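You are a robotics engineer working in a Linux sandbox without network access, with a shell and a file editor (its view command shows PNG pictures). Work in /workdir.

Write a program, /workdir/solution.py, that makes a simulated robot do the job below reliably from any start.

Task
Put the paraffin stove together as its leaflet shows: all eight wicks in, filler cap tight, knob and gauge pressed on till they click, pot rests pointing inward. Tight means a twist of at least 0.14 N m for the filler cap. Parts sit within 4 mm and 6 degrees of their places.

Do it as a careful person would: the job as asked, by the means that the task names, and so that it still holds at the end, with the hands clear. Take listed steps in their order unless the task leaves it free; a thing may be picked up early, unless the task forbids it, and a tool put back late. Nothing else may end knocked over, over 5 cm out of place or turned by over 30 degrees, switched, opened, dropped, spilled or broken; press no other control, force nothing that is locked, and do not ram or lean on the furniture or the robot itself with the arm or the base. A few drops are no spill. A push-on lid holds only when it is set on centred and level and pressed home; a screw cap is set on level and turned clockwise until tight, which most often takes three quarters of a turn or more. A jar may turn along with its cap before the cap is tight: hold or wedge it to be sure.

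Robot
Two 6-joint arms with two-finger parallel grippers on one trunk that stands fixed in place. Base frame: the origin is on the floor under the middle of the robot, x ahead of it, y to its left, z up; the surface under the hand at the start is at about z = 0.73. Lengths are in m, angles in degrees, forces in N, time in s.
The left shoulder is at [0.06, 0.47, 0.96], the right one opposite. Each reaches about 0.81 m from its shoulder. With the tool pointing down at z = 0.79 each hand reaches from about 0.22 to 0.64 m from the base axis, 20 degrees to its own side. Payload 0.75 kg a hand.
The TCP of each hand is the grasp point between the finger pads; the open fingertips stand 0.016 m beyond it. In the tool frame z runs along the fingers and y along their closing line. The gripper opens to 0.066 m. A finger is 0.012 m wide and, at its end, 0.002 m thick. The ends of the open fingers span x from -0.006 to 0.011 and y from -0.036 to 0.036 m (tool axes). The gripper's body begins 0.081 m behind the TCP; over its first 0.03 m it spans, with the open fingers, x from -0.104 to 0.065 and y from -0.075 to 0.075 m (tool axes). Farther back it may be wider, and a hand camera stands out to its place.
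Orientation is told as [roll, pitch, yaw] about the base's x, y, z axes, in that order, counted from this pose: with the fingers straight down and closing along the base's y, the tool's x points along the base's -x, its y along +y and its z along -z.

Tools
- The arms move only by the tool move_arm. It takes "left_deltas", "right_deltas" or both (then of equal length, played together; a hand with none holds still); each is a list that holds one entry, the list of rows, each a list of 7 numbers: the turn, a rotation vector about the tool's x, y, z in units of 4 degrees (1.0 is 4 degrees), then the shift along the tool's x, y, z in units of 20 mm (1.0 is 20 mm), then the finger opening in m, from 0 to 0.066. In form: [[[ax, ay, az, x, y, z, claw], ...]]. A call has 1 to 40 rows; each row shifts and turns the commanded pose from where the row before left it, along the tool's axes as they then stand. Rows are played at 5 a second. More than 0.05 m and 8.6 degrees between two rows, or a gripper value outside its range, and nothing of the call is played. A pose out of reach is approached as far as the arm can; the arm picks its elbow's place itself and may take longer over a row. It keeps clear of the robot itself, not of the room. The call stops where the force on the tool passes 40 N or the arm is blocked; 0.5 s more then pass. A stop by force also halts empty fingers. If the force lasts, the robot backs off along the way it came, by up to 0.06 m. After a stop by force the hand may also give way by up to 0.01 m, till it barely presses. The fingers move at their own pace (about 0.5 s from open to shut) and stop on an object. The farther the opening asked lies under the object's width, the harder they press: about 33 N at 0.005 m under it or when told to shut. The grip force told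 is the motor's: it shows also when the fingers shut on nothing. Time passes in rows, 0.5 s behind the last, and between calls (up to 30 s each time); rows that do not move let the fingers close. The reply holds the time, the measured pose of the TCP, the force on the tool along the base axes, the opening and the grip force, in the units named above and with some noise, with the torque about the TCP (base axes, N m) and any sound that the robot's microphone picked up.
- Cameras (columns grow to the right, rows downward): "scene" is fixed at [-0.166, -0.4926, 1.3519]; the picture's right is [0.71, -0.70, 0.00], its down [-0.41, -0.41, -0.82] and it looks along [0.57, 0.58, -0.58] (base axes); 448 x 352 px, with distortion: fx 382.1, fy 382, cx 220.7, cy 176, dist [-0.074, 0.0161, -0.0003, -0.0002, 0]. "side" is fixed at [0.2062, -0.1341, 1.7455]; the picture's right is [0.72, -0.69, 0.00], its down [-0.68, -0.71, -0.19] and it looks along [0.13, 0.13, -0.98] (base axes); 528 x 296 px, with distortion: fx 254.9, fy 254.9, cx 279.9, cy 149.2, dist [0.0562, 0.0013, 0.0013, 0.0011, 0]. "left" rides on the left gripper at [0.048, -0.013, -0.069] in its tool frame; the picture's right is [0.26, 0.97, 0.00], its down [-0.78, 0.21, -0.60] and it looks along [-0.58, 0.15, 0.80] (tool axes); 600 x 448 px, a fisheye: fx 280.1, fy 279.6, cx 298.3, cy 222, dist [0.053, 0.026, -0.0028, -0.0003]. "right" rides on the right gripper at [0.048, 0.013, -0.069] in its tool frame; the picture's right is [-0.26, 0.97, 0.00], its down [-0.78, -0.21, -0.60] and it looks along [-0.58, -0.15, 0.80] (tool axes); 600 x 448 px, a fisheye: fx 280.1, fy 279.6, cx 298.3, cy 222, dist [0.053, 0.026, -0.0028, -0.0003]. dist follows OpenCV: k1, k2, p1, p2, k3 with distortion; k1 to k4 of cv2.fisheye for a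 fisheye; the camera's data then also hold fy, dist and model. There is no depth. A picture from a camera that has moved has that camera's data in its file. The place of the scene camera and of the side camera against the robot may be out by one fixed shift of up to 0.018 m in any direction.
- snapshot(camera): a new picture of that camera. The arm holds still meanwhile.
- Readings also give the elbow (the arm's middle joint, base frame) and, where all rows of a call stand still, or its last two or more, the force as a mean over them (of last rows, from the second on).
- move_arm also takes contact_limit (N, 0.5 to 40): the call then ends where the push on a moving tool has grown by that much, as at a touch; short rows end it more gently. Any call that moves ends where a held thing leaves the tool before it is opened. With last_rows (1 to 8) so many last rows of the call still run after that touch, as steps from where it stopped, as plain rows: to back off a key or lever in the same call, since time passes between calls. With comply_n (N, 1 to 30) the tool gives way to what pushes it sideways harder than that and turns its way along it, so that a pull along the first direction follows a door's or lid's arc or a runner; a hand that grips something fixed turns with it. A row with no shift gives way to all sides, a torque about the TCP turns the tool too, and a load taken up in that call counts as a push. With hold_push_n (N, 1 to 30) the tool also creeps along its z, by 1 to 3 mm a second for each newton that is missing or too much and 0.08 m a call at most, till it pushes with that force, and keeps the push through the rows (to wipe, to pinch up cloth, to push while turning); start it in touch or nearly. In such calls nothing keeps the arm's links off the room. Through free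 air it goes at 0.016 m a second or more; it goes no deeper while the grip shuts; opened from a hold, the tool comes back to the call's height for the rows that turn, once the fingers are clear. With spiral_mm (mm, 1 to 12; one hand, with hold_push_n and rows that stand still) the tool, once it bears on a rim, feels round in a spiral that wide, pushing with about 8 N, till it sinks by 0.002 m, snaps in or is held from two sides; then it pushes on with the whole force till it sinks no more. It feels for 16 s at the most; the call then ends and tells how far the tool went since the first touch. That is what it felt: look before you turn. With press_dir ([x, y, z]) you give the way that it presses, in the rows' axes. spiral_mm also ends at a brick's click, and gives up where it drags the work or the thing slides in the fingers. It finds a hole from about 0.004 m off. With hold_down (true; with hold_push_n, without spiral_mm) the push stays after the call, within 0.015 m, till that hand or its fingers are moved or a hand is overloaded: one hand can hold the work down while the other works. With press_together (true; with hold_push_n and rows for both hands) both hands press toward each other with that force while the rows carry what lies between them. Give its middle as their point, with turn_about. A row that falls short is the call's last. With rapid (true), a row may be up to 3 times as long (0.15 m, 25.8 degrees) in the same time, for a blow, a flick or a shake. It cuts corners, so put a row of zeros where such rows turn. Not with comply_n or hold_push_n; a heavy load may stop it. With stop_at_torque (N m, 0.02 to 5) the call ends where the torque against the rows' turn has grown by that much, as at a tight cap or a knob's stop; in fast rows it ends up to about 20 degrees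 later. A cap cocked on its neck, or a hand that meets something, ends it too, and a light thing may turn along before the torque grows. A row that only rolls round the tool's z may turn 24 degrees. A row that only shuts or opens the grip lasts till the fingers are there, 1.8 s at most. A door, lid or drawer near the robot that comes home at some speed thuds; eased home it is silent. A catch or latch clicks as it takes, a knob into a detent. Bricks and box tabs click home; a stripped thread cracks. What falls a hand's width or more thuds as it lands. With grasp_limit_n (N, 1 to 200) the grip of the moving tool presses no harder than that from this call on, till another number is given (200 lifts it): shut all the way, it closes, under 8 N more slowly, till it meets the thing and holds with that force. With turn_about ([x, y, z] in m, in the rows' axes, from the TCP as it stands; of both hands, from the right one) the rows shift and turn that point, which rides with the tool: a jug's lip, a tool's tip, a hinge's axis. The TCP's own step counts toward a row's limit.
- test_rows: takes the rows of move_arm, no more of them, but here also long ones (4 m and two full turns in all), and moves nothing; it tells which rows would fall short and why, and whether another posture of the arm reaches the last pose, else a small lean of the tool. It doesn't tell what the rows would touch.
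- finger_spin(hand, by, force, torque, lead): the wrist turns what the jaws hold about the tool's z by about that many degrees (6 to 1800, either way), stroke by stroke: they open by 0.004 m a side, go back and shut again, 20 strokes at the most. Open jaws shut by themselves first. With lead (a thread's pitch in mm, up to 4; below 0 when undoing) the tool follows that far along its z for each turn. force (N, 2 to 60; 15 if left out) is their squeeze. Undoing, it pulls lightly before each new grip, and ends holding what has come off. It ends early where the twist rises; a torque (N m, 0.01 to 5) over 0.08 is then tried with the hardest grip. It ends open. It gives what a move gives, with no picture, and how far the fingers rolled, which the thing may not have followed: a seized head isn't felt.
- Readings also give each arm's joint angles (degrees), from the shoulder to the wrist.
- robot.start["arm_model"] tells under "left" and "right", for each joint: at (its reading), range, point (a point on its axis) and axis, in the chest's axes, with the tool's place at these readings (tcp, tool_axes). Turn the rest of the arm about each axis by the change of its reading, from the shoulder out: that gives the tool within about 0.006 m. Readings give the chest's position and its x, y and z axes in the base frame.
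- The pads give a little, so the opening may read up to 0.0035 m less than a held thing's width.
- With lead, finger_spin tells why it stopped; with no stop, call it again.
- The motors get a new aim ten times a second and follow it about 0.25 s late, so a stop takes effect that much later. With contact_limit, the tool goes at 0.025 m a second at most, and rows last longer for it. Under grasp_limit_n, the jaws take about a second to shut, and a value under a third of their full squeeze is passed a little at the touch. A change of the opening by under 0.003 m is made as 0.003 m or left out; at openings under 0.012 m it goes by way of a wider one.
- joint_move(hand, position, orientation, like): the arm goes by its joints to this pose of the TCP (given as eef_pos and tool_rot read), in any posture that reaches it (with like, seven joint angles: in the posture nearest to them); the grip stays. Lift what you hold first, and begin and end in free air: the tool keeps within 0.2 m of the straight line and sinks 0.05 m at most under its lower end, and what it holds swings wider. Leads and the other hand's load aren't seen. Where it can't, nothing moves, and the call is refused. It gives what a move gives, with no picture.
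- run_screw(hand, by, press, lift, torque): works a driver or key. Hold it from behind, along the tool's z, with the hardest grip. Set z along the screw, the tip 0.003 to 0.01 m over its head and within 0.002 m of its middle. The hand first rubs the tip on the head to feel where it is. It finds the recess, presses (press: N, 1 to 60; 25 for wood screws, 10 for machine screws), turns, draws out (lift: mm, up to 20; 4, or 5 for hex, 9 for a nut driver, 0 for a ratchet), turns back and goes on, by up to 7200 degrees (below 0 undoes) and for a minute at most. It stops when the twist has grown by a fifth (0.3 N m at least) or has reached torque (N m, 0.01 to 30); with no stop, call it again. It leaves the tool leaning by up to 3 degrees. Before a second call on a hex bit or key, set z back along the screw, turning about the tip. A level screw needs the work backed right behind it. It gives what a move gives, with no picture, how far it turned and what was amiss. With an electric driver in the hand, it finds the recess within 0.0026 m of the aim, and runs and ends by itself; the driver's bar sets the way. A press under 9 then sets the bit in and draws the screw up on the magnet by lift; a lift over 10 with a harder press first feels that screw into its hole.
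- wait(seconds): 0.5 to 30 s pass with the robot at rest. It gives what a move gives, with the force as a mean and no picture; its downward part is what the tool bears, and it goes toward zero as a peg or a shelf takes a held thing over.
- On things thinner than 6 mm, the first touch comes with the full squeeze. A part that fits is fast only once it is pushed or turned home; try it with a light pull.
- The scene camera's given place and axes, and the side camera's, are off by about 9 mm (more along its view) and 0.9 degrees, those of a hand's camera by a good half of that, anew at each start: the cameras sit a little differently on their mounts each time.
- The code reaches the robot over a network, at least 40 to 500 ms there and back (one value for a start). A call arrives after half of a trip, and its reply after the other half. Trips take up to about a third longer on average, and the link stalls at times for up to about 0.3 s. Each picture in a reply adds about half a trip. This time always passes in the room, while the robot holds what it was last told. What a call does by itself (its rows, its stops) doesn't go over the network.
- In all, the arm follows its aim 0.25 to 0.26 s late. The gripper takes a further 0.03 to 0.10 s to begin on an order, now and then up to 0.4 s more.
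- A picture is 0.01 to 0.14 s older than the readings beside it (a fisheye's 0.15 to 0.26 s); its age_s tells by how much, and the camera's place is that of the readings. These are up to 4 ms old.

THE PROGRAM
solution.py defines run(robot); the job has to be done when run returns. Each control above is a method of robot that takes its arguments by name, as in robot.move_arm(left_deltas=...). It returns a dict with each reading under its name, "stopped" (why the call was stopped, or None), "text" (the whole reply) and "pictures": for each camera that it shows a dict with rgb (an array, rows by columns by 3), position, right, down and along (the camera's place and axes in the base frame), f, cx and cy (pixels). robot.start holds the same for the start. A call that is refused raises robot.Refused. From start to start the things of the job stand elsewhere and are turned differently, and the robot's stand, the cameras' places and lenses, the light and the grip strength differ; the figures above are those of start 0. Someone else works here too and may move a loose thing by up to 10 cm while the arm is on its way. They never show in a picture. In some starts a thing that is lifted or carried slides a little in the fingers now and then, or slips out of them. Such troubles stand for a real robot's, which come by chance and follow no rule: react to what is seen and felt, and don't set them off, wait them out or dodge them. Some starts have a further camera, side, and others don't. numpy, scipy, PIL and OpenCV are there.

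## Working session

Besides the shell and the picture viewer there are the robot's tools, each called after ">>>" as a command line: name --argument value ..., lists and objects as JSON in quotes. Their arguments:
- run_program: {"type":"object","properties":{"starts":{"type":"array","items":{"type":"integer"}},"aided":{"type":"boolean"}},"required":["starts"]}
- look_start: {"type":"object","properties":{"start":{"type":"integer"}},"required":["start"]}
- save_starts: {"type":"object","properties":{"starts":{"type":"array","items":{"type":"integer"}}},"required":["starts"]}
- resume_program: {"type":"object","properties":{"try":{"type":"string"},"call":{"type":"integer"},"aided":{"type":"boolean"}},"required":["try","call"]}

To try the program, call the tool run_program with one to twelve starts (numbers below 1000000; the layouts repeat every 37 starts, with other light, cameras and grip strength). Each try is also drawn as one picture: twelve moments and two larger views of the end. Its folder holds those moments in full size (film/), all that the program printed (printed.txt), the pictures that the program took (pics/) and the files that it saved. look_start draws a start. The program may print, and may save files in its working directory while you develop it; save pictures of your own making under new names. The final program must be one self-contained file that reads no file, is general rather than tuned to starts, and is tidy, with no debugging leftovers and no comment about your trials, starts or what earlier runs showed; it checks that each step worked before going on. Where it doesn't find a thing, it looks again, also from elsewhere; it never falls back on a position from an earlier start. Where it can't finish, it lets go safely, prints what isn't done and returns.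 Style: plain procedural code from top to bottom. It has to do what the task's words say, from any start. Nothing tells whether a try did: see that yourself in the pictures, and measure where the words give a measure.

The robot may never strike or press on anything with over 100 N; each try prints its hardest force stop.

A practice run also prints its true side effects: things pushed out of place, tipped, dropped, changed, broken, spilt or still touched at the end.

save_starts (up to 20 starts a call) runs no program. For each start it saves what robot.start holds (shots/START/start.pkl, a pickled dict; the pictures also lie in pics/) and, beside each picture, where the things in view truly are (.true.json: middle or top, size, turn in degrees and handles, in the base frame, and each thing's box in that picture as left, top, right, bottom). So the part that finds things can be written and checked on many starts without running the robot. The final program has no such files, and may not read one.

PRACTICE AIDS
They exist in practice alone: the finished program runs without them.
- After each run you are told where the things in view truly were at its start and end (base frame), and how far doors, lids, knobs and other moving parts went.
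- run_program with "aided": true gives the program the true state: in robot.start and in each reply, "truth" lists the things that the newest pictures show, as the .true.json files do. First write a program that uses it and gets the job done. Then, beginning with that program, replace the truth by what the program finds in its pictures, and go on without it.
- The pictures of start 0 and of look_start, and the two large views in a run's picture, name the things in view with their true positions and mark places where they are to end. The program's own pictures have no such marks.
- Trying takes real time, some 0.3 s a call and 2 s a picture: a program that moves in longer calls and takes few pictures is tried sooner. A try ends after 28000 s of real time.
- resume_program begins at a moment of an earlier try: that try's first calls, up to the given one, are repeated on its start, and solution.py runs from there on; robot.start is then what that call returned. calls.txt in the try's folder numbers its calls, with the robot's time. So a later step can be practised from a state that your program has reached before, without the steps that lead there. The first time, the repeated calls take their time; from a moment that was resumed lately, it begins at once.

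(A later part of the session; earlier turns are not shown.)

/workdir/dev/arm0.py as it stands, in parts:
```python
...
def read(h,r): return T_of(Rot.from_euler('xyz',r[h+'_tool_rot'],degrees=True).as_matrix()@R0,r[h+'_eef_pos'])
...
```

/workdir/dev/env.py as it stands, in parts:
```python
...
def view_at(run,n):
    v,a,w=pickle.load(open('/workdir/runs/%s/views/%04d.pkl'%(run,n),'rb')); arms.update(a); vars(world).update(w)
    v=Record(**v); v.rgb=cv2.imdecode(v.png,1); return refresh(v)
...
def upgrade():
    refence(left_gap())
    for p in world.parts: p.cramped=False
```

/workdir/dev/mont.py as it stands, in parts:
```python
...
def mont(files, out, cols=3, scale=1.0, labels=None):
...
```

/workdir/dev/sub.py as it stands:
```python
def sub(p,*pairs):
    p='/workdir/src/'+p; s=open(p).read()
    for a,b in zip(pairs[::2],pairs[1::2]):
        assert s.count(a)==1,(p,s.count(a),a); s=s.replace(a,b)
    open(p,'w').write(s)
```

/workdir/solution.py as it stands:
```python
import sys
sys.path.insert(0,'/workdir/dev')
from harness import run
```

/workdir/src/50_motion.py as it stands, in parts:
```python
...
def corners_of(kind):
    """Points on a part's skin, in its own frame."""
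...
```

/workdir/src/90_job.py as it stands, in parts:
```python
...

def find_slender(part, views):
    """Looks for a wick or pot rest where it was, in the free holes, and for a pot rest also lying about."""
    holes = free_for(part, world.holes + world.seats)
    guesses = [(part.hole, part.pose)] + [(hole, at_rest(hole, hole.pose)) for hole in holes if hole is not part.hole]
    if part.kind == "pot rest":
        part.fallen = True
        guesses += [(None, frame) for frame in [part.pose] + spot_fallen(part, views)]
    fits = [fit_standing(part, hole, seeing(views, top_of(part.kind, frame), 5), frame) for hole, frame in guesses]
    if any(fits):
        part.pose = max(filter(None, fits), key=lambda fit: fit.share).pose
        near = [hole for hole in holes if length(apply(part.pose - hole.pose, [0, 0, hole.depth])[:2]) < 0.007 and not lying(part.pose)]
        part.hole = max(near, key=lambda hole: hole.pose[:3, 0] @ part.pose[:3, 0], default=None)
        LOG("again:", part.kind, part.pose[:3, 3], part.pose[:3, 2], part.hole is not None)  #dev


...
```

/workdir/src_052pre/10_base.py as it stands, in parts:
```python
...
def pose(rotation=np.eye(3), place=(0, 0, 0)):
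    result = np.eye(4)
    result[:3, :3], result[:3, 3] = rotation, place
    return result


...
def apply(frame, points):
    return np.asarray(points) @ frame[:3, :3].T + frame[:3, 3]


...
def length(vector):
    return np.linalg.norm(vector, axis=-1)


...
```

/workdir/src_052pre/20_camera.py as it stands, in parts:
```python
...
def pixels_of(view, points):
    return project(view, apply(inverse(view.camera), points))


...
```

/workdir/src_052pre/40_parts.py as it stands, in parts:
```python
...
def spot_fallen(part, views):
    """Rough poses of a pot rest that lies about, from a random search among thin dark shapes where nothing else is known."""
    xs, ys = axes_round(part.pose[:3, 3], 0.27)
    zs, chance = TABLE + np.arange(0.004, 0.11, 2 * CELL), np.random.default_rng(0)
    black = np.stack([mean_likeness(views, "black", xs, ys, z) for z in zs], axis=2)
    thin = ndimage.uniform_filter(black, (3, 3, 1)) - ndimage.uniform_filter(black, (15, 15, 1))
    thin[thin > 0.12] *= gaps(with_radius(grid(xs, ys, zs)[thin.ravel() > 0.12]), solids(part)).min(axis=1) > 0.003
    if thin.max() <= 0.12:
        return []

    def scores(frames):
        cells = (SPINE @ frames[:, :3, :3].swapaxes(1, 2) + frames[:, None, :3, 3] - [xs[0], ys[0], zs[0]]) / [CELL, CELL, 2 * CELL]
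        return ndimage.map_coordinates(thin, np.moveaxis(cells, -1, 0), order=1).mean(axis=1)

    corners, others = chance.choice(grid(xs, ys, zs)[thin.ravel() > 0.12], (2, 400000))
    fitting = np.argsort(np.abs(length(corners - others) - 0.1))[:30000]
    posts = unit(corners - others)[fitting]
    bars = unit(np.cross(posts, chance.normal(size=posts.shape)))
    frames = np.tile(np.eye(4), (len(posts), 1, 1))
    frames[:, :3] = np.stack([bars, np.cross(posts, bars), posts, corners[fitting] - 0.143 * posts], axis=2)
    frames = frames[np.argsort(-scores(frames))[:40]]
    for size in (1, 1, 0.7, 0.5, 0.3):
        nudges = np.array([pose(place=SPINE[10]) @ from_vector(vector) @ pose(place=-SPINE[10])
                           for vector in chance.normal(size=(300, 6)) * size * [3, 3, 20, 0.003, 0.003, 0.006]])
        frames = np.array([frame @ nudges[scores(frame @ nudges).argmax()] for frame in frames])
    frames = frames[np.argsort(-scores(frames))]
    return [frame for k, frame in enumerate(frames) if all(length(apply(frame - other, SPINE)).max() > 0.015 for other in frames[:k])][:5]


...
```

```bash
cd /workdir; cat dev/main_mix.py; cat dev/harness.py; cat dev/build_dev.py dev/build.py
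```

```text
# starts >= 1000: sleeves, shield and rests only, with drops on the way
if START>=1000:
    def assemble():
        survey(); lay_out_seats(); CHECKPOINT("surveyed"); persist(bring_tank)
        for seat in world.seats:
            if seat.kind in ("inner sleeve","outer sleeve","heat shield","pot rest"):
                CHECKPOINT(seat.kind); persist(mount, [part for part in world.parts if part.kind == seat.kind])
    import collections
    _pick=pick; _n=collections.Counter(); _rng=np.random.default_rng(START); _armed=[None]; _send=send
    def pick(part,hand,hold):
        _pick(part,hand,hold); _n[part.kind]+=1
        if (part.kind,_n[part.kind]) in [('inner sleeve',1),('inner sleeve',2),('outer sleeve',1),('heat shield',1),('pot rest',1),('pot rest',5)] and not lying(part.pose): _armed[0]=hand
    def send(hand,aims,grip=None,**o):
        if _armed[0]!=hand or len(aims)<10: return _send(hand,aims,grip,**o)
        _armed[0]=None; arm=arms[hand]; k=int(_rng.integers(2,6)); aims=aims[:k+2]; LOG('DROP',arm.load.kind,k)
        frames=[linkage(hand,j)[0] for j in [arm.aim,*aims]]
        rows=[(to_vector(inverse(a)@b)/[4,4,4,.02,.02,.02]).tolist()+[0.0 if i<k else min(arm.width+0.012,OPEN)] for i,(a,b) in enumerate(zip(frames,frames[1:]))]
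        reply=dict(world.robot.move_arm(**{hand+'_deltas':[rows]})); take_readings(reply); anchor(hand); reply['stopped']='dropped'; return reply
def main(robot): _run(robot)
import glob,pickle,sys,time,os,re,traceback,json
sys.path.insert(0,'/workdir/dev')
_calls=[0]; _log=open('log.txt','w'); _truth=[None]; _clock=[0.0]
def _fmt(x):
    if isinstance(x,np.ndarray): return np.array2string(x,precision=3 if np.abs(x).max(initial=0)<1 else 1,suppress_small=True,max_line_width=300).replace('\n','')
    return str(x)
def LOG(*a): print('%4d'%_calls[0],*[_fmt(x) for x in a],file=_log,flush=True)
def SOUND(r):
    m=re.findall(r'(?i)(?:sound|heard|microphone)[^\n]*',r['text']); return ' '.join(m)+(' STOP '+str(r['stopped']) if r['stopped'] else '')
def SHOW(view,frame,outline_from,tag):
    scale=2; crop=360
    im=cv2.resize(np.ascontiguousarray(view.rgb[...,::-1]),None,fx=scale,fy=scale,interpolation=cv2.INTER_CUBIC)
    U=pixels_of(view,apply(frame,outline_from(apply(inverse(frame),view.camera[:3,3]),view)[:,:3])); F=sample(view.free,U)>0.5
    if not len(U): return
    for u,f in zip(U,F): cv2.circle(im,tuple(((u+0.5)*scale-0.5).round().astype(int).tolist()),1,(0,0,255) if f else (255,120,0),-1)
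    crop=int(np.clip(np.ptp(U,axis=0).max()*scale*1.25,300,im.shape[0]))
    c=((U.min(0)+U.max(0))/2*scale).astype(int); x0=int(np.clip(c[0]-crop//2,0,im.shape[1]-crop)); y0=int(np.clip(c[1]-crop//2,0,im.shape[0]-crop))
    os.makedirs('show',exist_ok=True); cv2.imwrite('show/%04d_%s.jpg'%(getattr(view,'call',_calls[0]),tag),im[y0:y0+crop,x0:x0+crop])
def CHECKPOINT(name):
    os.makedirs('ck',exist_ok=True)
    pickle.dump((_calls[0],dict(arms),{k:v for k,v in vars(world).items() if k!='robot'}),open('ck/%04d_%s.pkl'%(_calls[0],name.replace(' ','_')),'wb'))
def TRUTH(kind,frame):
    """true centre minus believed, mm"""
    names={'wick':'stove wick','tank':'stove tank'}; c=apply(frame,{'tank':[0,0,.05],'pot rest':[.0225,0,.074],'flame spreader':[0,0,.013]}.get(kind) or [0,0,SHAPES[kind].height/2])
    T=[t for t in (_truth[0] or []) if t['name']==names.get(kind,kind) or (kind in('cap','gauge','knob') and kind in t['name'])]
    if not T: return ''
    t=min(T,key=lambda t:length(t['centre']-c)); return 'truth-est %s tilt %s'%(_fmt((t['centre']-c)*1000),t['tilt'])
for _f in sorted(glob.glob('/workdir/src/*.py')): exec(compile(open(_f).read(),_f,'exec'))
_as_view=as_view
def as_view(hand,picture):
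    v=_as_view(hand,picture); v.call=_calls[0]; os.makedirs('views',exist_ok=True)
    keep={k:x for k,x in vars(v).items() if k not in('colour','shades','free','rgb')}; keep['truth']=_truth[0]
    keep['png']=cv2.imencode('.png',np.ascontiguousarray(v.rgb))[1]
    pickle.dump((keep,dict(arms),{k:x for k,x in vars(world).items() if k not in('robot','views')}),open('views/%04d.pkl'%_calls[0],'wb')); return v
class Proxy:
    def __init__(s,r): s.r=r; s.start=r.start; s.Refused=r.Refused; s.f=open('texts.txt','w')
    def __getattr__(s,n):
        f=getattr(s.r,n)
        def call(**k):
            r=f(**k); _calls[0]+=1; _clock[0]=r.get('clock',_clock[0])
            if n=='snapshot': _truth[0]=r.get('truth')
            else:
                print('#',_calls[0],n,{a:b for a,b in k.items() if 'deltas' not in a},r.get('text'),file=s.f,flush=True)
                if SOUND(r): LOG('   !!',SOUND(r))
            return r
        return call
_run=globals().get('run')
def run(robot):
    t0=time.process_time(); robot=Proxy(robot)
    try: exec(open('/workdir/dev/main.py').read(),globals()); main(robot)
    except Exception as e: LOG(traceback.format_exc()); print('EXC',repr(e))
    print('calls',_calls[0],'clock',_clock[0],'cpu %.0f'%(time.process_time()-t0))
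def resume(robot,path):
    n,a,w=pickle.load(open(glob.glob('/workdir/runs/'+path+'*')[0],'rb')); _calls[0]=n; arms.update(a); vars(world).update(w); world.robot=robot
def resume_view(robot,run,n):
    v,a,w=pickle.load(open('/workdir/runs/%s/views/%04d.pkl'%(run,n),'rb')); _calls[0]=n; arms.update(a); vars(world).update(w); world.robot=robot
def true_of(name,cam='scene'):
    r=world.robot.snapshot(camera=cam); return [t for t in r['truth'] if t['name']==name]
START=int(os.getcwd().split('start')[-1].split('_')[0]) if 'start' in os.getcwd() else -1
_take=take_readings; _states=open('states.pkl','wb')
def _state(): return dict(arms),{k:v for k,v in vars(world).items() if k not in('robot','views')}
def take_readings(reply):
    _take(reply); pickle.dump((_calls[0],*_state()),_states); _states.flush()
def resume_call(robot,run,n):
    f=open('/workdir/runs/%s/states.pkl'%run,'rb')
    while True:
        k,a,w=pickle.load(f)
        if k==n: break
    _calls[0]=n; arms.update(a); vars(world).update(w); world.robot=robot
def in_tank(hand): return apply(inverse(world.tank),(tool_now(hand)@arms[hand].held)[:3,3])*1000
# a self-contained solution.py that still writes the logs
import glob
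h=open('/workdir/dev/harness.py').read().split('def resume(robot,path)')
src=''.join(open(f).read() for f in sorted(glob.glob('/workdir/src/*.py')))
s=h[0].replace("sys.path.insert(0,'/workdir/dev')\n","").replace("for _f in sorted(glob.glob('/workdir/src/*.py')): exec(compile(open(_f).read(),_f,'exec'))\n",src+'\n')
s=s.replace("exec(open('/workdir/dev/main.py').read(),globals()); main(robot)","_run(robot)")
s+=h[1][h[1].index('_take=take_readings'):h[1].index('def resume_call')]+h[1][h[1].index('def in_tank'):]
assert '/workdir' not in s; compile(s,'s','exec'); open('/workdir/solution.py','w').write(s)
import glob,re
s=''.join(open(f).read() for f in sorted(glob.glob('/workdir/src/*.py')))
s=''.join(l for l in s.splitlines(True) if not l.rstrip().endswith('#dev'))
open('/workdir/final.py','w').write(s); compile(s,'final','exec'); print(len(s.splitlines()),'lines', [w for w in ('LOG','SHOW(','TRUTH','CHECKPOINT') if w in s])
```

```bash
cd /workdir; for r in runs/051_*; do echo "== $r $(tail -3 $r/printed.txt | tr '\n' ' ' | cut -c1-200)"; done; grep -v "step\|settle\|anchor\|route" runs/051_start1006/log.txt 2>/dev/null | awk '$1>1330 && $1<1570' | cut -c1-190 | head -90
```

```text
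== runs/051_start1004 EXC AttributeError("'NoneType' object has no attribute 'kind'") calls 73 clock 177.1 cpu 25 
== runs/051_start1005 Not fitted: cap, gauge, knob, flame spreader, wick, wick, wick, wick, wick, wick, wick, wick. calls 973 clock 1965.9 cpu 249 
== runs/051_start1006 Gave up: no hand gets at the fallen pot rest. Not fitted: cap, gauge, knob, flame spreader, wick, wick, wick, wick, wick, wick, wick, wick, pot rest. calls 1906 clock 4701.8 cpu 1093 
== runs/051_start1007 Gave up: the pot rest is not where it was. Not fitted: cap, gauge, knob, flame spreader, wick, wick, wick, wick, wick, wick, wick, wick, pot rest, pot rest. calls 1283 clock 2969.9 cpu 666 
== runs/051_start1008 Not fitted: cap, gauge, knob, flame spreader, wick, wick, wick, wick, wick, wick, wick, wick. calls 1282 clock 3137.9 cpu 472 
== runs/051_start1009 Gave up: no hand gets at the fallen pot rest. Not fitted: cap, gauge, knob, flame spreader, wick, wick, wick, wick, wick, wick, wick, wick, pot rest, pot rest. calls 1003 clock 2329.8 cpu 661 
== runs/051_start1010 EXC AttributeError("'NoneType' object has no attribute 'kind'") calls 71 clock 143.2 cpu 24 
== runs/051_start1011 Gave up: the pot rest is not where it was. Not fitted: cap, gauge, knob, flame spreader, wick, wick, wick, wick, wick, wick, wick, wick, pot rest, pot rest. calls 1061 clock 2236.3 cpu 414 
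1346    lowered in 37 [ 0.167 -0.335  0.327] mouth 39.0 [ 2.2 -0.1  2.3]
1355    tank 0.65/302 [ 1.1 -0.  -0.2  0.2]
1355    seat pot rest 0.85/263 [ 1.2  0.6 -1.5  0.8  5.1 -1.3] truth-est [1.3 1.5 1.9] tilt 2
1361    tank 0.67/326 [ 0.285 -0.291  0.017  0.121]
1361    seat pot rest 0.84/258 [ 1.1  0.7 -1.8  0.6  5.5 -1.5] truth-est [1.3 1.1 2.1] tilt 2
1363 hop pot rest left cost 4.0 [0.002 0.    0.134] lean 0 from [0.396 0.112] to [0.39  0.113] goal [0.39  0.113]
1370    tank 0.51/447 [-2.6  0.8 -0.5 -0.4]
1370    seat pot rest 0.76/293 [ 1.3  0.8  0.2  0.1  2.2 -0.5] truth-est [1.8 1.8 1.2] tilt 2
1372    tank 0.50/514 [-0.053 -0.087  0.096 -0.56 ]
1372    seat pot rest 0.72/377 [ 1.3  0.9  0.2 -0.1  2.2 -0.6] truth-est [1.8 1.7 1.3] tilt 2
1374    at grasp [-0.1  0.  -0.2 -0.3 -0.2  3. ]
1375    width 0.0093
1376    lifted, width 0.0093
1377    watch 25 0.22
1385    load pot rest 0.68/173 [-0.  -0.6  0.   1.6 -0.   0.5] truth-est [1.3 2.1 0.3] tilt 1
1385    tank 0.55/314 [-0.962 -0.152  0.377  0.369]
1407    lowered in 20 [ 0.127  0.263 -0.489] mouth 39.0 [ 1.6 -2.   7.4]
1416    tank 0.52/448 [ 0.593  0.249 -0.44  -0.465]
1416    seat pot rest 0.72/278 [ 0.2  0.6  0.2  0.1  1.2 -0.7] truth-est [2.  1.7 1.3] tilt 1
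1418 hop pot rest right cost 13.7 [0.    0.003 0.113] lean 90 from [ 0.406 -0.191] to [ 0.386 -0.056] goal [0.306 0.032]
1425    part pot rest 0.00/0 [-0.  0.  0.  0.  0.  0.] truth-est [  5.  153.7 127.8] tilt 2
1425 TROUBLE the pot rest is not where it was
1457    tank 0.51/764 [ 2.8 -0.8  0.8 -0.3]
1457    part wick 0.86/82 [-0.1  1.5  0.  -3.5  0.9  0. ] truth-est [2.3 1.9 1.3] tilt 0
1457    part wick 0.91/104 [-0.2  4.1 -0.  -0.6 -0.2  0. ] truth-est [1.6 1.5 1.3] tilt 0
1457    part wick 0.93/106 [-0.3  2.2 -0.   0.1  0.4 -0. ] truth-est [1.1 1.7 1.6] tilt 0
1457    part wick 0.84/96 [ 1.5  1.1  0.   1.5  1.  -0. ] truth-est [0.9 0.6 1.5] tilt 0
1457    part wick 0.75/86 [-2.2  1.7 -0.  -2.9 -2.  -0.1] truth-est [1.  0.9 1.6] tilt 0
1457    part wick 0.88/100 [-0.6  2.2 -0.  -0.5  0.6  0. ] truth-est [1.  1.  1.4] tilt 0
1457    part wick 0.87/99 [-0.4  2.3 -0.   0.3 -0.1 -0. ] truth-est [1.3 0.5 1.4] tilt 0
1457    part wick 0.89/101 [ 1.3  0.4  0.  -0.2  0.1 -0.1] truth-est [1.1 1.4 1.3] tilt 0
1457    part cap 1.00/138 [ 0.    -0.     0.    -0.59  -0.951  0.62 ] 
1457 again: cap [0.26  0.281 0.731] [-0. -0.  1.] [np.float64(1.0)]
1457    part gauge 0.96/163 [ 0.     0.     0.    -0.209  0.522 -0.713] 
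1457 again: gauge [0.257 0.055 0.729] [ 0. -0.  1.] [np.float64(0.96)]
1457    part knob 0.94/161 [ 0.  -0.  -0.   1.   1.1  0.2] 
1457 again: knob [0.329 0.331 0.73 ] [-0. -0.  1.] [np.float64(0.94)]
1457    part flame spreader 0.99/138 [ 0.   0.  -0.  -0.1 -0.1 -1.2] truth-est [1.  0.9 1.2] tilt 0
1457 again: flame spreader [0.289 0.193 0.729] [ 0. -0.  1.] [np.float64(0.99)]
1457    part pot rest 0.00/0 [-0.  0.  0.  0.  0.  0.] truth-est [  5.  153.7 127.8] tilt 2
1457    part pot rest 0.19/118 [ -1.7  -1.1  -3.1 -10.3  12.4   0.1] truth-est [-161.8  246.3   39.2] tilt 2
1457    part pot rest 0.22/123 [ 0.9 -0.1 -0.5 11.9 -1.4 -0. ] truth-est [-135.3  223.5   41.1] tilt 2
1457    part pot rest 0.24/149 [-3.  -3.  -1.4 -0.6 -6.2 -0.2] truth-est [-92.3 241.2  39.3] tilt 2
1457    part pot rest 0.25/160 [-1.1  0.3 -1.5 -1.2  2.6  0.3] truth-est [-44.2 237.3  40.2] tilt 2
1457    part pot rest 0.20/111 [-2.3  2.1 12.2  3.5 -8.4 -0.1] truth-est [-144.   260.3   41.9] tilt 2
1457    part pot rest 0.22/132 [-0.6  0.7 -0.4  6.   3.3  0.1] truth-est [-99.7 265.1  40.9] tilt 2
1457    part pot rest 0.27/155 [ -4.    4.5  -1.4 -13.6  -4.3  -0. ] truth-est [-71.4 262.9  42.2] tilt 2
1457    part pot rest 0.25/124 [ 0.7 -0.1 -7.1  0.8  3.8  0.1] truth-est [-21.2 262.6  40.3] tilt 2
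1457    part pot rest 0.25/165 [  2.4   0.3   6.1 -12.   -5.6  -0.1] truth-est [-168.9  275.    40. ] tilt 2
1457    part pot rest 0.21/143 [ 2.1 -0.  -0.   2.9 -4.7 -0.4] truth-est [-125.2  289.9   40.9] tilt 2
1457    part pot rest 0.26/173 [ 4.6  1.4  7.4 -1.2  9.  -0.2] truth-est [-95.5 289.3  41.3] tilt 2
1457    part pot rest 0.24/150 [-0.5 -0.9 -1.3  1.8 -1.8 -0.1] truth-est [-45.8 289.   40.2] tilt 2
1457    part pot rest 0.17/90 [-0.7  0.7 -1.6 -2.7 -1.5 -0.2] truth-est [-199.3  261.9   40.7] tilt 2
1457    part pot rest 0.22/138 [  2.8   7.7  -3.5 -11.4   3.1  -0.6] truth-est [-156.4  263.4   44.7] tilt 2
1457    part pot rest 0.21/134 [ 0.6 -0.8  2.1  0.6 -0.2 -0.2] truth-est [-115.   262.9   40.3] tilt 2
1457    part pot rest 0.22/150 [ 1.7 -6.3  4.2 11.6 -3.  -0.2] truth-est [-77.  266.3  38.8] tilt 2
1457    seat pot rest 0.23/115 [-1.2  1.5 -9.1 -1.7 -0.4  0.1] truth-est [60.4 59.4 -0.2] tilt 2
1457    seat pot rest 0.67/131 [ 0.3  0.2 -1.5  3.3  2.7  0. ] truth-est [ 0.3  1.1 -0.6] tilt 2
1457    part pot rest 0.00/0 [-0.  0.  0.  0.  0.  0.] truth-est [  5.  153.7 127.8] tilt 2
1457    part pot rest 0.33/41 [ 0.  -0.   0.6 -2.9  6.3  0. ] truth-est [117.5  11.1  97. ] tilt 2
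1457    part pot rest 0.39/58 [ -0.   -0.   -0.3 -12.6   3.2   0. ] truth-est [121.6  -9.8  52.3] tilt 2
1457    part pot rest 0.26/43 [-0.  -0.  -3.1 -1.  -1.5  0.1] truth-est [132.6  21.5  88.2] tilt 2
1457    part pot rest 0.31/38 [-0.  -0.   1.6 -0.1 -7.2  0. ] truth-est [127.5 -21.1  96.2] tilt 2
1457    part pot rest 0.22/27 [-0.  -0.  -2.4 -0.8 -0.1 -0. ] truth-est [134.1  94.4  93.2] tilt 2
1457 again: pot rest [0.31  0.031 0.786] [ 0.017 -0.006  1.   ] True
1459 hop pot rest left cost 4.1 [0.002 0.    0.134] lean 0 from [0.31  0.031] to [0.307 0.028] goal [0.307 0.028]
1466    tank 0.56/543 [-0.68   0.261 -0.242 -0.833]
1466    seat pot rest 0.69/261 [-0.1  0.9 -1.9  2.2  0.8 -2.5] truth-est [0.8 2.2 2.2] tilt 2
1468    tank 0.53/607 [-0.523 -0.072 -0.023 -0.661]
1468    seat pot rest 0.69/352 [-0.2  0.9 -1.4  2.1 -0.2 -2.2] truth-est [0.8 2.2 1.9] tilt 2
1470    at grasp [-0.1  0.2  0.1  0.3 -0.4  1.9]
1471    width 0.0093
1472    lifted, width 0.0093
1473    watch 28 0.19
1481    load pot rest 0.80/183 [-0.1 -1.1  0.   3.1 -0.3  1.2] truth-est [0.8 1.  1.4] tilt 1
1481    tank 0.53/360 [-0.6  0.9  2.5  0.3]
1501    lowered in 18 [-0.714 -0.256  0.895] mouth 39.0 [-0.5  0.9  0.9]
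1510    tank 0.56/539 [ 0.5 -0.8 -2.6 -0.9]
1510    seat pot rest 0.64/241 [ 0.1  0.7 -0.7  2.6  0.1 -1.9] truth-est [0.7 0.9 1.5] tilt 2
1512 hop pot rest right cost 8.7 [0.    0.003 0.113] lean 90 from [ 0.406 -0.191] to [ 0.389 -0.056] goal [ 0.389 -0.056]
1519    part pot rest 0.25/97 [ 0.8 -0.1 10.4  1.7  1.9 -3.3] truth-est [  8.  155.1 123.1] tilt 2
1519 TROUBLE the pot rest is not where it was
1551    tank 0.52/694 [ 1.5 -0.2  0.1  0.1]
1551    part wick 0.73/78 [ 0.8 -1.5  0.  -0.8  0.7 -0. ] truth-est [1.5 1.2 1.3] tilt 0
1551    part wick 0.83/95 [-1.2  0.9  0.  -1.3 -1.9  0.1] truth-est [1.9 2.2 1.2] tilt 0
1551    part wick 0.85/97 [-0.237  0.565 -0.001  0.797  0.963  0.036] truth-est [1.4 2.  1.6] tilt 0
1551    part wick 0.84/96 [-0.5  1.4  0.   0.9  0.2  0.1] truth-est [1.5 1.  1.4] tilt 0
1551    part wick 0.87/99 [ 0.6  0.2  0.  -1.7 -0.1  0.1] truth-est [1.4 0.5 1.4] tilt 0
1551    part wick 0.81/92 [-1.3  0.7 -0.  -0.2 -1.2  0. ] truth-est [1.1 1.8 1.4] tilt 0
1551    part wick 0.84/90 [-0.1  1.6  0.   0.3  1.   0.1] truth-est [1.8 0.6 1.3] tilt 0
```

```bash
cd /workdir; for s in 1007 1009 1011; do echo == $s; grep "TROUBLE\|again: pot\|DROP pot\|hop pot" runs/051_start$s/log.txt | cut -c1-170 | tail -24; done; ls runs/051_start1009 runs/051_start1009/film
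```

```text
== 1007
 915 again: pot rest [ 0.444 -0.177  0.734] [0.881 0.473 0.003] False
 917 hop pot rest right cost 9.4 [0.    0.003 0.113] lean 105 from [ 0.444 -0.177] to [0.488 0.047] goal [0.488 0.047]
 924 TROUBLE the pot rest is not where it was
 974 again: pot rest [ 0.445 -0.177  0.736] [ 0.881  0.473 -0.027] False
 980 again: pot rest [ 0.445 -0.177  0.736] [ 0.88   0.473 -0.035] False
 982 hop pot rest right cost 12.8 [0.    0.003 0.113] lean 105 from [ 0.445 -0.177] to [0.488 0.047] goal [0.488 0.047]
 988 TROUBLE the pot rest is not where it was
1038 again: pot rest [ 0.444 -0.177  0.733] [ 0.883  0.47  -0.003] False
1044 again: pot rest [ 0.444 -0.177  0.732] [0.88  0.474 0.004] False
1046 hop pot rest right cost 15.8 [0.    0.003 0.113] lean 105 from [ 0.444 -0.177] to [0.486 0.047] goal [0.486 0.047]
1052 TROUBLE the pot rest is not where it was
1102 again: pot rest [ 0.445 -0.177  0.733] [ 0.881  0.473 -0.   ] False
1108 again: pot rest [ 0.446 -0.177  0.739] [ 0.877  0.475 -0.07 ] False
1110 hop pot rest right cost 17.3 [0.    0.003 0.075] lean 90 from [ 0.446 -0.177] to [ 0.492 -0.256] goal [0.488 0.047]
1116 TROUBLE the pot rest is not where it was
1150 again: pot rest [ 0.212 -0.061  0.881] [-0.203 -0.189 -0.961] False
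1156 again: pot rest [ 0.222 -0.226  0.689] [ 0.042 -0.11   0.993] False
1158 hop pot rest right cost 11.6 [0.002 0.    0.134] lean 10 from [ 0.222 -0.226] to [ 0.397 -0.03 ] goal [0.488 0.047]
1164 TROUBLE the pot rest is not where it was
1212 again: pot rest [ 0.22  -0.002  0.697] [ 0.072 -0.227  0.971] False
1214 hop pot rest right cost 12.5 [0.002 0.    0.134] lean 0 from [ 0.22  -0.002] to [ 0.531 -0.243] goal [0.488 0.047]
1220 TROUBLE the pot rest is not where it was
1270 hop pot rest right cost 12.9 [0.002 0.    0.134] lean 10 from [ 0.22  -0.002] to [ 0.531 -0.243] goal [0.486 0.047]
1276 TROUBLE the pot rest is not where it was
== 1009
 655 hop pot rest right cost 14.7 [0.    0.    0.113] lean 52 from [ 0.649 -0.224] to [ 0.403 -0.045] goal [0.313 0.032]
 668 DROP pot rest 3
 670 TROUBLE the right arm was stopped: dropped
 704 again: pot rest [ 0.612 -0.145  0.735] [ 0.976  0.216 -0.017] False
 704 again: pot rest [ 0.612 -0.145  0.735] [ 0.976  0.216 -0.016] False
 706 TROUBLE no hand gets at the fallen pot rest
 754 again: pot rest [ 0.611 -0.145  0.736] [ 0.976  0.217 -0.015] False
 754 again: pot rest [ 0.611 -0.145  0.736] [ 0.976  0.217 -0.015] False
 756 TROUBLE no hand gets at the fallen pot rest
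 804 again: pot rest [ 0.611 -0.146  0.735] [ 0.976  0.218 -0.006] False
 804 again: pot rest [ 0.611 -0.146  0.735] [ 0.976  0.218 -0.007] False
 806 TROUBLE no hand gets at the fallen pot rest
 856 again: pot rest [ 0.612 -0.145  0.735] [ 0.976  0.217 -0.009] False
 856 again: pot rest [ 0.612 -0.145  0.735] [ 0.976  0.217 -0.009] False
 858 TROUBLE no hand gets at the fallen pot rest
 892 again: pot rest [ 0.612 -0.146  0.734] [ 0.976  0.216 -0.008] False
 892 again: pot rest [ 0.612 -0.146  0.734] [ 0.976  0.216 -0.008] False
 894 TROUBLE no hand gets at the fallen pot rest
 942 again: pot rest [ 0.611 -0.145  0.736] [ 0.976  0.216 -0.016] False
 942 again: pot rest [ 0.611 -0.145  0.736] [ 0.976  0.216 -0.016] False
 944 TROUBLE no hand gets at the fallen pot rest
 992 again: pot rest [ 0.612 -0.146  0.735] [ 0.976  0.219 -0.009] False
 992 again: pot rest [ 0.612 -0.146  0.735] [ 0.976  0.219 -0.009] False
 994 TROUBLE no hand gets at the fallen pot rest
== 1011
 483 again: pot rest [ 0.452 -0.015  0.733] [ 0.745  0.667 -0.004] False
 489 again: pot rest [ 0.452 -0.015  0.735] [ 0.746  0.666 -0.014] False
 491 hop pot rest right cost 11.1 [0.002 0.    0.134] lean 30 from [ 0.534 -0.103] to [0.365 0.028] goal [0.351 0.195]
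 541 hop pot rest left cost 5.6 [0.002 0.    0.134] lean 0 from [0.365 0.027] to [0.351 0.196] goal [0.351 0.196]
 600 hop pot rest right cost 8.7 [0.    0.    0.113] lean 60 from [ 0.575 -0.108] to [0.442 0.118] goal [0.442 0.118]
 651 hop pot rest right cost 13.1 [0.    0.    0.113] lean 52 from [ 0.617 -0.116] to [0.363 0.028] goal [0.274 0.106]
 663 DROP pot rest 2
 665 TROUBLE the right arm was stopped: dropped
 699 again: pot rest [ 0.45  -0.015  0.735] [ 0.749  0.662 -0.017] False
 705 again: pot rest [ 0.198 -0.09   0.697] [0.15  0.185 0.971] False
 707 hop pot rest left cost 4.7 [0.002 0.    0.134] lean 0 from [ 0.198 -0.09 ] to [0.274 0.104] goal [0.274 0.104]
 714 TROUBLE the pot rest is not where it was
 766 hop pot rest left cost 5.0 [0.002 0.    0.134] lean 0 from [ 0.198 -0.09 ] to [0.274 0.104] goal [0.274 0.104]
 773 TROUBLE the pot rest is not where it was
 825 hop pot rest left cost 5.1 [0.002 0.    0.134] lean 10 from [ 0.198 -0.09 ] to [0.274 0.104] goal [0.274 0.104]
 832 TROUBLE the pot rest is not where it was
 884 hop pot rest left cost 5.4 [0.002 0.    0.134] lean 10 from [ 0.198 -0.09 ] to [0.274 0.104] goal [0.274 0.104]
 891 TROUBLE the pot rest is not where it was
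 927 hop pot rest left cost 5.5 [0.002 0.    0.134] lean 10 from [ 0.198 -0.09 ] to [0.274 0.104] goal [0.274 0.104]
 934 TROUBLE the pot rest is not where it was
 986 hop pot rest left cost 5.8 [0.002 0.    0.134] lean 20 from [ 0.198 -0.09 ] to [0.274 0.104] goal [0.274 0.104]
 993 TROUBLE the pot rest is not where it was
1045 hop pot rest left cost 5.8 [0.002 0.    0.134] lean 10 from [ 0.198 -0.09 ] to [0.274 0.104] goal [0.274 0.104]
1052 TROUBLE the pot rest is not where it was
runs/051_start1009:
calls.txt
ck
film
film.png
log.txt
pics
printed.txt
show
solution.py
states.pkl
texts.txt
views

runs/051_start1009/film:
00_0s.png
01_61s.png
02_115s.png
03_207s.png
04_335s.png
05_534s.png
06_816s.png
07_1008s.png
08_1266s.png
09_1565s.png
10_1970s.png
11_2330s.png
```

```bash
cd /workdir; awk '$1>=909 && $1<=926' runs/051_start1007/log.txt | grep -v "step\|settle\|anchor\|route" | cut -c1-170 | tail -14;  awk '$1>=982 && $1<=989' runs/051_start1007/log.txt | grep -v "step\|settle\|anchor\|route" | cut -c1-170; ls runs/051_start1007/show | awk -F_ '$1>=909 && $1<=990' | tr '\n' ' '; ls runs/051_start1007/views | awk -F. '$1>=905 && $1<=925' | tr '\n' ' '; cat dev/mont.py; cat dev/sh.py
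```

```text
 915    part pot rest 0.22/137 [ 1.1  1.9  1.3 -3.5  1.1 -0.2] truth-est [-53.2 117.5 -82.7] tilt 90
 915    part pot rest 0.27/160 [ 0.3  3.2 -3.  -6.   0.7  0.2] truth-est [-13.8 131.  -82.6] tilt 90
 915    seat pot rest 0.25/138 [ 3.6 -7.1 -8.5 17.   9.9  0.1] truth-est [-29.   17.2  -8.6] tilt 23
 915    seat pot rest 0.16/66 [ 4.4 -8.8  8.1 15.   7.3 -0.4] truth-est [-50.6  70.4  -1.7] tilt 1
 915    part pot rest 0.65/205 [ 7.4 -0.1  0.2  2.1 18.4  1.5] truth-est [-41.7  -4.   53. ] tilt 23
 915    part pot rest 0.94/99 [ -2.6   1.4  -1.6  -6.1 -14.3   4.1] truth-est [2.2 4.1 1.6] tilt 90
 915    part pot rest 0.50/92 [  3.2   4.3   0.5 -13.1   0.9   0.4] truth-est [ -4.7  14.4 -25.1] tilt 90
 915    part pot rest 0.85/161 [ -3.5   4.  -31.5 -16.1 -10.7  11.4] truth-est [ 2.5  4.2 -0.1] tilt 90
 915    part pot rest 0.79/78 [ -0.6  -0.8  33.8   5.5 -13.5   1. ] truth-est [2.5 5.2 4.4] tilt 90
 915    part pot rest 0.84/82 [-1.4  3.   5.4 12.4  1.1  5.7] truth-est [-13.   32.3  24.8] tilt 90
 915 again: pot rest [ 0.444 -0.177  0.734] [0.881 0.473 0.003] False
 917 hop pot rest right cost 9.4 [0.    0.003 0.113] lean 105 from [ 0.444 -0.177] to [0.488 0.047] goal [0.488 0.047]
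 924    part pot rest 0.00/0 [0. 0. 0. 0. 0. 0.] truth-est [2.2 4.1 1.6] tilt 90
 924 TROUBLE the pot rest is not where it was
 982 hop pot rest right cost 12.8 [0.    0.003 0.113] lean 105 from [ 0.445 -0.177] to [0.488 0.047] goal [0.488 0.047]
 988    part pot rest 0.00/0 [-0.  0.  0.  0.  0.  0.] truth-est [1.5 3.8 1.5] tilt 90
 988 TROUBLE the pot rest is not where it was
0913_part.jpg 0915_part.jpg 0915_seat.jpg 0937_tank.jpg 0941_part.jpg 0943_seat.jpg 0947_part.jpg 0947_seat.jpg 0956_part.jpg 0958_part.jpg 0960_part.jpg 0962_part.jpg 0964_part.jpg 0966_part.jpg 0970_part.jpg 0974_part.jpg 0906.pkl 0908.pkl 0911.pkl 0913.pkl 0915.pkl 0920.pkl 0922.pkl 0924.pkl import sys, cv2, numpy as np
def mont(files, out, cols=3, scale=1.0, labels=None):
    ims=[]
    for i,f in enumerate(files):
        im=cv2.imread(f) if isinstance(f,str) else f
        im=cv2.resize(im,None,fx=scale,fy=scale,interpolation=cv2.INTER_CUBIC if scale>1 else cv2.INTER_AREA)
        lab = labels[i] if labels else (f[-28:] if isinstance(f,str) else str(i))
        cv2.putText(im,lab,(3,14),cv2.FONT_HERSHEY_SIMPLEX,0.45,(0,255,255),1,cv2.LINE_AA)
        ims.append(im)
    h=max(i.shape[0] for i in ims); w=max(i.shape[1] for i in ims)
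    rows=(len(ims)+cols-1)//cols
    M=np.zeros((rows*h,cols*w,3),np.uint8)
    for i,im in enumerate(ims):
        M[(i//cols)*h:(i//cols)*h+im.shape[0],(i%cols)*w:(i%cols)*w+im.shape[1]]=im
    cv2.imwrite(out,M)
if __name__=='__main__':
    mont(sys.argv[4:],sys.argv[1],int(sys.argv[2]),float(sys.argv[3]))
import sys,glob,cv2,numpy as np,os
# usage: sh.py size cols file-globs...
size,cols=int(sys.argv[1]),int(sys.argv[2]); fs=[f for g in sys.argv[3:] for f in sorted(glob.glob('/workdir/runs/'+g))]
ims=[]
for f in fs:
    im=cv2.imread(f); k=size/max(im.shape[:2]); im=cv2.resize(im,None,fx=k,fy=k,interpolation=cv2.INTER_AREA); o=np.zeros((size,size,3),np.uint8); o[:im.shape[0],:im.shape[1]]=im[:size,:size]
    p=f.split('/'); cv2.putText(o,p[3].split('start')[-1]+':'+p[-1][:-4],(2,12),0,0.45,(0,255,255),1); ims.append(o)
while len(ims)%cols: ims.append(ims[0]*0)
cv2.imwrite('/workdir/v/m.jpg',np.vstack([np.hstack(ims[i:i+cols]) for i in range(0,len(ims),cols)]),[1,88]); print(len(fs))
```

```bash
cd /workdir; cat > dev/t35.py <<'EOF'
exec(open('/workdir/dev/env.py').read())
run=sys.argv[1]; ims=[]
for n in map(int,sys.argv[2:]):
    v=view_at(run,n); p=world.wanted
    im=np.ascontiguousarray(v.rgb[...,::-1]).copy()
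    for q in world.parts:
        if q.kind=='pot rest':
            for u in pixels_of(v,apply(q.pose,SPINE)): cv2.circle(im,tuple(u.round().astype(int).tolist()),1,(0,0,255) if q is p else (255,200,0),-1)
    print(n,[(q.held,q.fitted,q.pose[:3,3],q.pose[:3,0],q.pose[:3,2]) for q in [p]], [ (t['centre'],t['tilt']) for t in v.truth or [] if t['name']=='pot rest'])
    ims.append(im)
mont(ims,'/workdir/v/m.jpg',3,1.0)
EOF
python3 dev/t35.py 051_start1007 920 922 924; cat src/20_camera.py | sed -n 95,175p
```

```text
920 [(False, False, array([ 0.44, -0.18,  0.73]), array([-0.47,  0.88, -0.02]), array([0.88, 0.47, 0.  ]))] [([0.501, -0.118, 0.735], 90), ([0.41, 0.116, 0.86], 1), ([0.368, 0.018, 0.853], 23)]
922 [(False, False, array([ 0.44, -0.18,  0.73]), array([-0.47,  0.88, -0.02]), array([0.88, 0.47, 0.  ]))] [([0.501, -0.118, 0.735], 90), ([0.41, 0.116, 0.86], 1), ([0.368, 0.018, 0.853], 23)]
924 [(False, False, array([ 0.44, -0.18,  0.73]), array([-0.47,  0.88, -0.02]), array([0.88, 0.47, 0.  ]))] [([0.501, -0.118, 0.735], 90), ([0.41, 0.116, 0.86], 1), ([0.368, 0.018, 0.853], 23)]
def arc(middle, radius, step, count, first=0.0, last=360.0, outward=1):
    angles = np.radians(first + (last - first) * (np.arange(count) + 0.5) / count)
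    out = np.stack([np.cos(angles), np.sin(angles), 0 * angles], axis=1)
    return np.hstack([middle + radius * out, out @ turn("z", 90).T, outward * out, np.tile(STEPS[step], (count, 1))])


def line(start, end, outward, step, count):
    start, end = np.asarray(start, float), np.asarray(end, float)
    places = start + np.outer((np.arange(count) + 0.5) / count, end - start)
    return np.hstack([places, np.tile([*unit(end - start), *outward, *STEPS[step]], (count, 1))])


def contrast(changes, steps):
    """How strong an edge these changes of colour make, in the median over the pictures that a view holds."""
    return np.median(np.where(steps.any(axis=-1), (changes * steps).sum(axis=-1), length(changes)), axis=0)


def edge_strengths(view, to_camera, outline, reach):
    """For each point: its pixel, its normal, and how strong an edge there is at offsets along that normal."""
    pixels, along, out = (project(view, apply(to_camera, outline[:, :3] + 1e-4 * step))
                          for step in (0, outline[:, 3:6], outline[:, 6:9]))
    along = unit(along - pixels)
    normals = along[:, ::-1] * [1, -1]
    normals *= np.sign(((out - pixels) * normals).sum(axis=1))[:, None]
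    offsets = np.arange(-reach - 2, reach + 2.01, 0.25)
    spots = pixels[:, None] + offsets[:, None] * normals[:, None]
    profiles = [sum(sample(shades, spots + k * along[:, None]) for k in (-1, 0, 1)) / 3 for shades in view.shades]
    strength = contrast(-4 * ndimage.gaussian_filter1d(profiles, 2.5, axis=2, order=1), outline[:, None, 9:])
    seen = ndimage.minimum_filter1d(sample(view.free, spots), 9, axis=1) > 0.5
    return pixels, normals, offsets[8:-8], (strength * seen)[:, 8:-8], seen[:, len(offsets) // 2]


def edge_misses(view, to_camera, outline, reach, near):
    """How far each visible point lies from the strongest edge by it, and how that changes with its pose.

    The unit is a pixel, or for points nearer than near what a pixel would cover there.
    """
    pixels, normals, offsets, strength, seen = edge_strengths(view, to_camera, outline, reach)
    best = np.clip((strength * (1 - 0.4 * (offsets / reach) ** 2)).argmax(axis=1), 1, len(offsets) - 2)
    before, peak, after = (strength[np.arange(len(best)), best + k] for k in (-1, 0, 1))
    found = (peak > 0.018) & (peak > 0.97 * np.maximum(before, after))
    misses = offsets[best] + np.clip(0.125 * (before - after) / np.minimum(before - 2 * peak + after, -1e-9), -0.3, 0.3)
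    nudges = np.diag([0.01] * 3 + [1e-5] * 3)
    slopes = [((project(view, apply(to_camera @ from_vector(nudge), outline[:, :3])) - pixels) * normals).sum(axis=1)
              / nudge.sum() for nudge in nudges]
    scale = np.maximum(near / length(apply(to_camera, outline[:, :3])), 1)
    return (misses / scale)[found], (slopes / scale).T[found], np.count_nonzero(seen | found)


def fit_outline(views, outline_from, guess, spread, reaches=(6, 5, 4, 3, 2, 1.5), start=None, pivot=(0, 0, 0), rough=False):
    """The pose near the guess at which a thing's outline lies on the edges in these views.

    spread gives the doubt about the guess: three turns about the pivot and three shifts, along the thing's own axes.
    A rough outline may be a little too large or too small, and is trusted less where the camera is near.
    Returns the pose, the share of the visible points that lie on an edge, their number and what they tell.
    """
    lever = np.eye(6)
    lever[3:, :3] = np.radians(np.cross(np.eye(3), pivot)).T
    frame, prior = guess if start is None else start, block_diag(lever.T @ np.diag(1 / np.square(spread)) @ lever, 3 if rough else 1e6)
    for reach in reaches:
        found = []
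        for view in views:
            to_camera = inverse(view.camera) @ frame
            found.append(edge_misses(view, to_camera, outline_from(inverse(to_camera)[:3, 3], view), reach, 0.17 * rough))
        misses, slopes = (np.concatenate([each[k] for each in found]) for k in (0, 1))
        slopes, gone, change = np.c_[slopes, np.ones(len(slopes))], np.r_[to_vector(inverse(guess) @ frame), 0], np.zeros(7)
        for width in (1.0, 0.5, 0.3, 0.2, 0.2, 0.2):
            weights = 4 / (1 + ((misses - slopes @ change) / (width * reach)) ** 2)
            told = slopes.T @ (slopes * weights[:, None])
            change = np.linalg.solve(told + prior, slopes.T @ (weights * misses) - prior @ gone)
        frame = frame @ from_vector(change[:6])
    count = np.count_nonzero(np.abs(misses - slopes @ change) < 0.7)
    return Record(pose=frame, share=count / max(sum(each[2] for each in found), 1), count=count, told=told[:6, :6])


def best_of(views, outline_from, frames):
    """Of several poses, the one whose outline lies on the strongest edges."""
    totals = np.zeros(len(frames))
    for view in views:
        outline = outline_from(apply(inverse(frames[len(frames) // 2]), view.camera[:3, 3]), view)
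        to_cameras = inverse(view.camera) @ np.array(frames)
```

View /workdir/v/m.jpg

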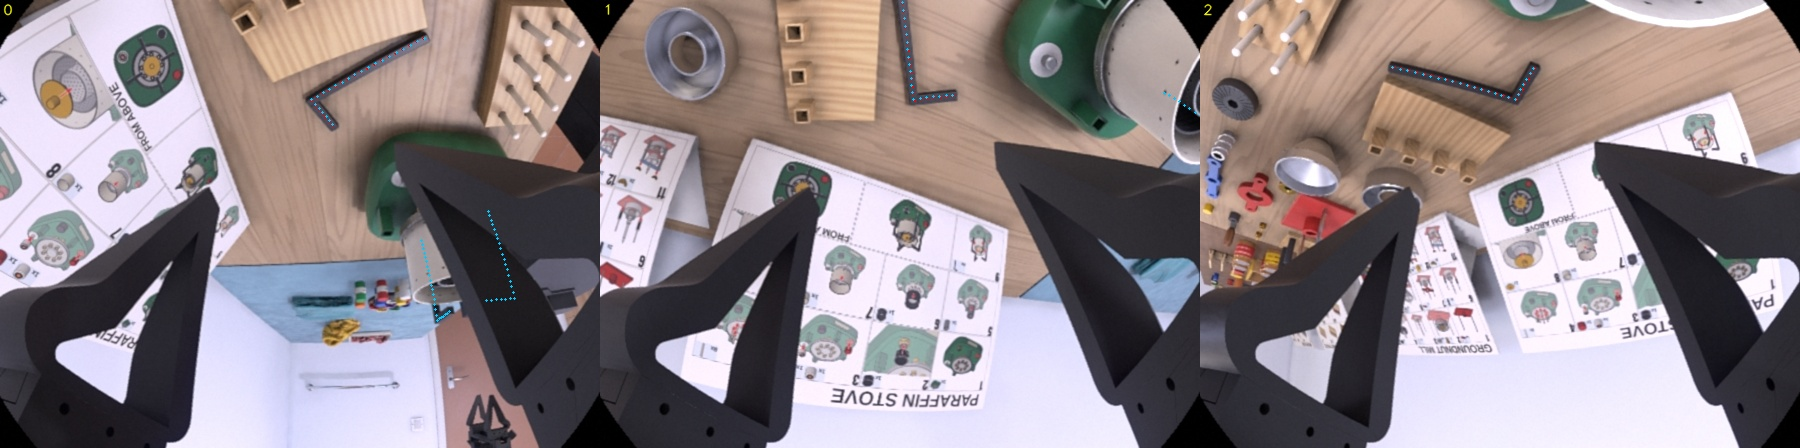

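```bash
cd /workdir; cat > /tmp/e5.py <<'EOF'
import sys; sys.path.insert(0,'/workdir/dev')
from sub import sub
sub('90_job.py',
'''def find_slender(part, views):
''','''def possible(part, frame):
    """Whether a part can be at a pose: over the table, and not where another of its kind is."""
    skin = apply(frame, corners_of(part.kind))
    others = [apply(other.pose, corners_of(part.kind)) for other in world.parts if other.kind == part.kind and other is not part]
    return ((skin[:, [0, 2]] > [world.low[0] - 0.03, TABLE - 0.008]).all()
            and all(np.median(length(skin[:, None] - other).min(axis=1)) > 0.01 for other in others))


def find_slender(part, views):
''',
'''    if any(fits):
        part.pose = max(filter(None, fits), key=lambda fit: fit.share).pose
''','''    fits = [fit for fit in fits if fit and possible(part, fit.pose)]
    if fits:
        part.pose = max(fits, key=lambda fit: fit.share).pose
''')
sub('40_parts.py','np.arange(0.004, 0.11, 2 * CELL)','np.arange(0.004, 0.22, 2 * CELL)')
EOF
python3 /tmp/e5.py; cat > dev/t36.py <<'EOF'
# replay every search for a pot rest in these runs
exec(open('/workdir/dev/env.py').read())
import os,re
for run in sys.argv[1:]:
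    L=open('/workdir/runs/%s/log.txt'%run).read().splitlines()
    ns=sorted(int(os.path.basename(f)[:-4]) for f in glob.glob('/workdir/runs/%s/views/*.pkl'%run))
    for i,l in enumerate(L):
        if 'TROUBLE' in l and ('dropped' in l or 'left the tool' in l) and 'pot rest' in [x for x in L[:i] if ' hop ' in x][-1]:
            a=int(l.split()[0]); nxt=[x for x in L[i+1:] if 'tank 0.' in x or 'tank 1.' in x]
            if not nxt: continue
            b=int(nxt[0].split()[0]); V=[view_at(run,n) for n in ns if a<n<=b]
            if not V: continue
            upgrade(); p=[q for q in world.parts if q.kind=='pot rest' and np.allclose(q.pose,world.wanted.pose) and q.goal is not None and q.mishaps==world.wanted.mishaps][-1]
            world.wanted=p; t0=time.time(); old=p.pose; find_slender(p,V)
            T={tuple(np.round(t['centre'],2)):t for v in V for t in v.truth or [] if t['name']=='pot rest'}
            c=apply(p.pose,[.0225,0,.074]); t=min(T.values(),key=lambda t:length(t['centre']-c)) if T else None
            print(run,a,len(V),'found' if p.pose is not old else 'NONE ',c,'tilt %.0f'%np.degrees(np.arccos(p.pose[2,2])),p.hole is not None,'err %.0f'%(1000*length(t['centre']-c)) if t else '',[(k.tolist(),t['tilt']) for k,t in ((np.array(k),t) for k,t in T.items()) if t['tilt']>6],'%.0fs'%(time.time()-t0),flush=True)
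EOF
export OMP_NUM_THREADS=1; grep -l "DROP pot\|left the tool" runs/04[4-9]*/log.txt runs/05*/log.txt | cut -d/ -f2 | tr '\n' ' '; (python3 dev/t36.py 051_start1005 051_start1006 051_start1007 > /tmp/a.txt 2>&1 & python3 dev/t36.py 051_start1008 051_start1009 051_start1011 > /tmp/b.txt 2>&1; wait); cat /tmp/a.txt /tmp/b.txt
```

```text
044_start1001 045_start45 045_start48 045_start52 048_start57 048_start66 051_start1005 051_start1006 051_start1007 051_start1008 051_start1009 051_start1011 051_start1005 431 14 found [0.47 0.02 0.75] tilt 101 False err 2 [([0.47, 0.02, 0.75], 100)] 19s
051_start1005 652 14 found [0.54 0.05 0.75] tilt 100 False err 70 [([0.47, 0.02, 0.75], 100)] 28s
051_start1006 802 14 found [ 0.5  -0.21  0.82] tilt 3 True err 2 [] 23s
051_start1006 852 22 found [ 0.45 -0.13  0.73] tilt 91 False err 2 [([0.45, -0.13, 0.74], 90)] 27s
051_start1006 1094 14 found [0.33 0.03 0.86] tilt 2 True err 2 [([0.45, -0.13, 0.74], 90)] 24s
051_start1006 1148 22 found [0.33 0.03 0.86] tilt 1 True err 2 [([0.45, -0.13, 0.74], 90), ([0.74, -0.18, 0.74], 90)] 29s
051_start1007 481 14 found [ 0.5  -0.12  0.73] tilt 91 False err 5 [([0.5, -0.12, 0.74], 90)] 18s
051_start1007 709 14 NONE  [ 0.4  -0.01  0.86] tilt 2 True err 40 [([0.5, -0.12, 0.74], 90), ([0.37, 0.02, 0.85], 23)] 19s
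051_start1008 567 14 found [ 0.5  -0.18  0.73] tilt 90 False err 5 [([0.49, -0.18, 0.74], 90)] 24s
051_start1008 775 14 found [ 0.47 -0.18  0.76] tilt 85 False err 36 [([0.49, -0.18, 0.74], 90), ([0.64, -0.23, 0.74], 78)] 25s
051_start1009 456 14 found [ 0.47 -0.1   0.73] tilt 89 False err 3 [([0.48, -0.1, 0.74], 90)] 24s
051_start1009 670 14 found [ 0.46 -0.15  0.77] tilt 92 False err 55 [([0.48, -0.1, 0.74], 90)] 24s
051_start1011 451 14 found [0.49 0.05 0.73] tilt 90 False err 4 [([0.49, 0.05, 0.74], 90)] 20s
051_start1011 665 14 found [ 0.51 -0.11  0.82] tilt 13 False err 179 [([0.49, 0.05, 0.74], 90)] 23s
```

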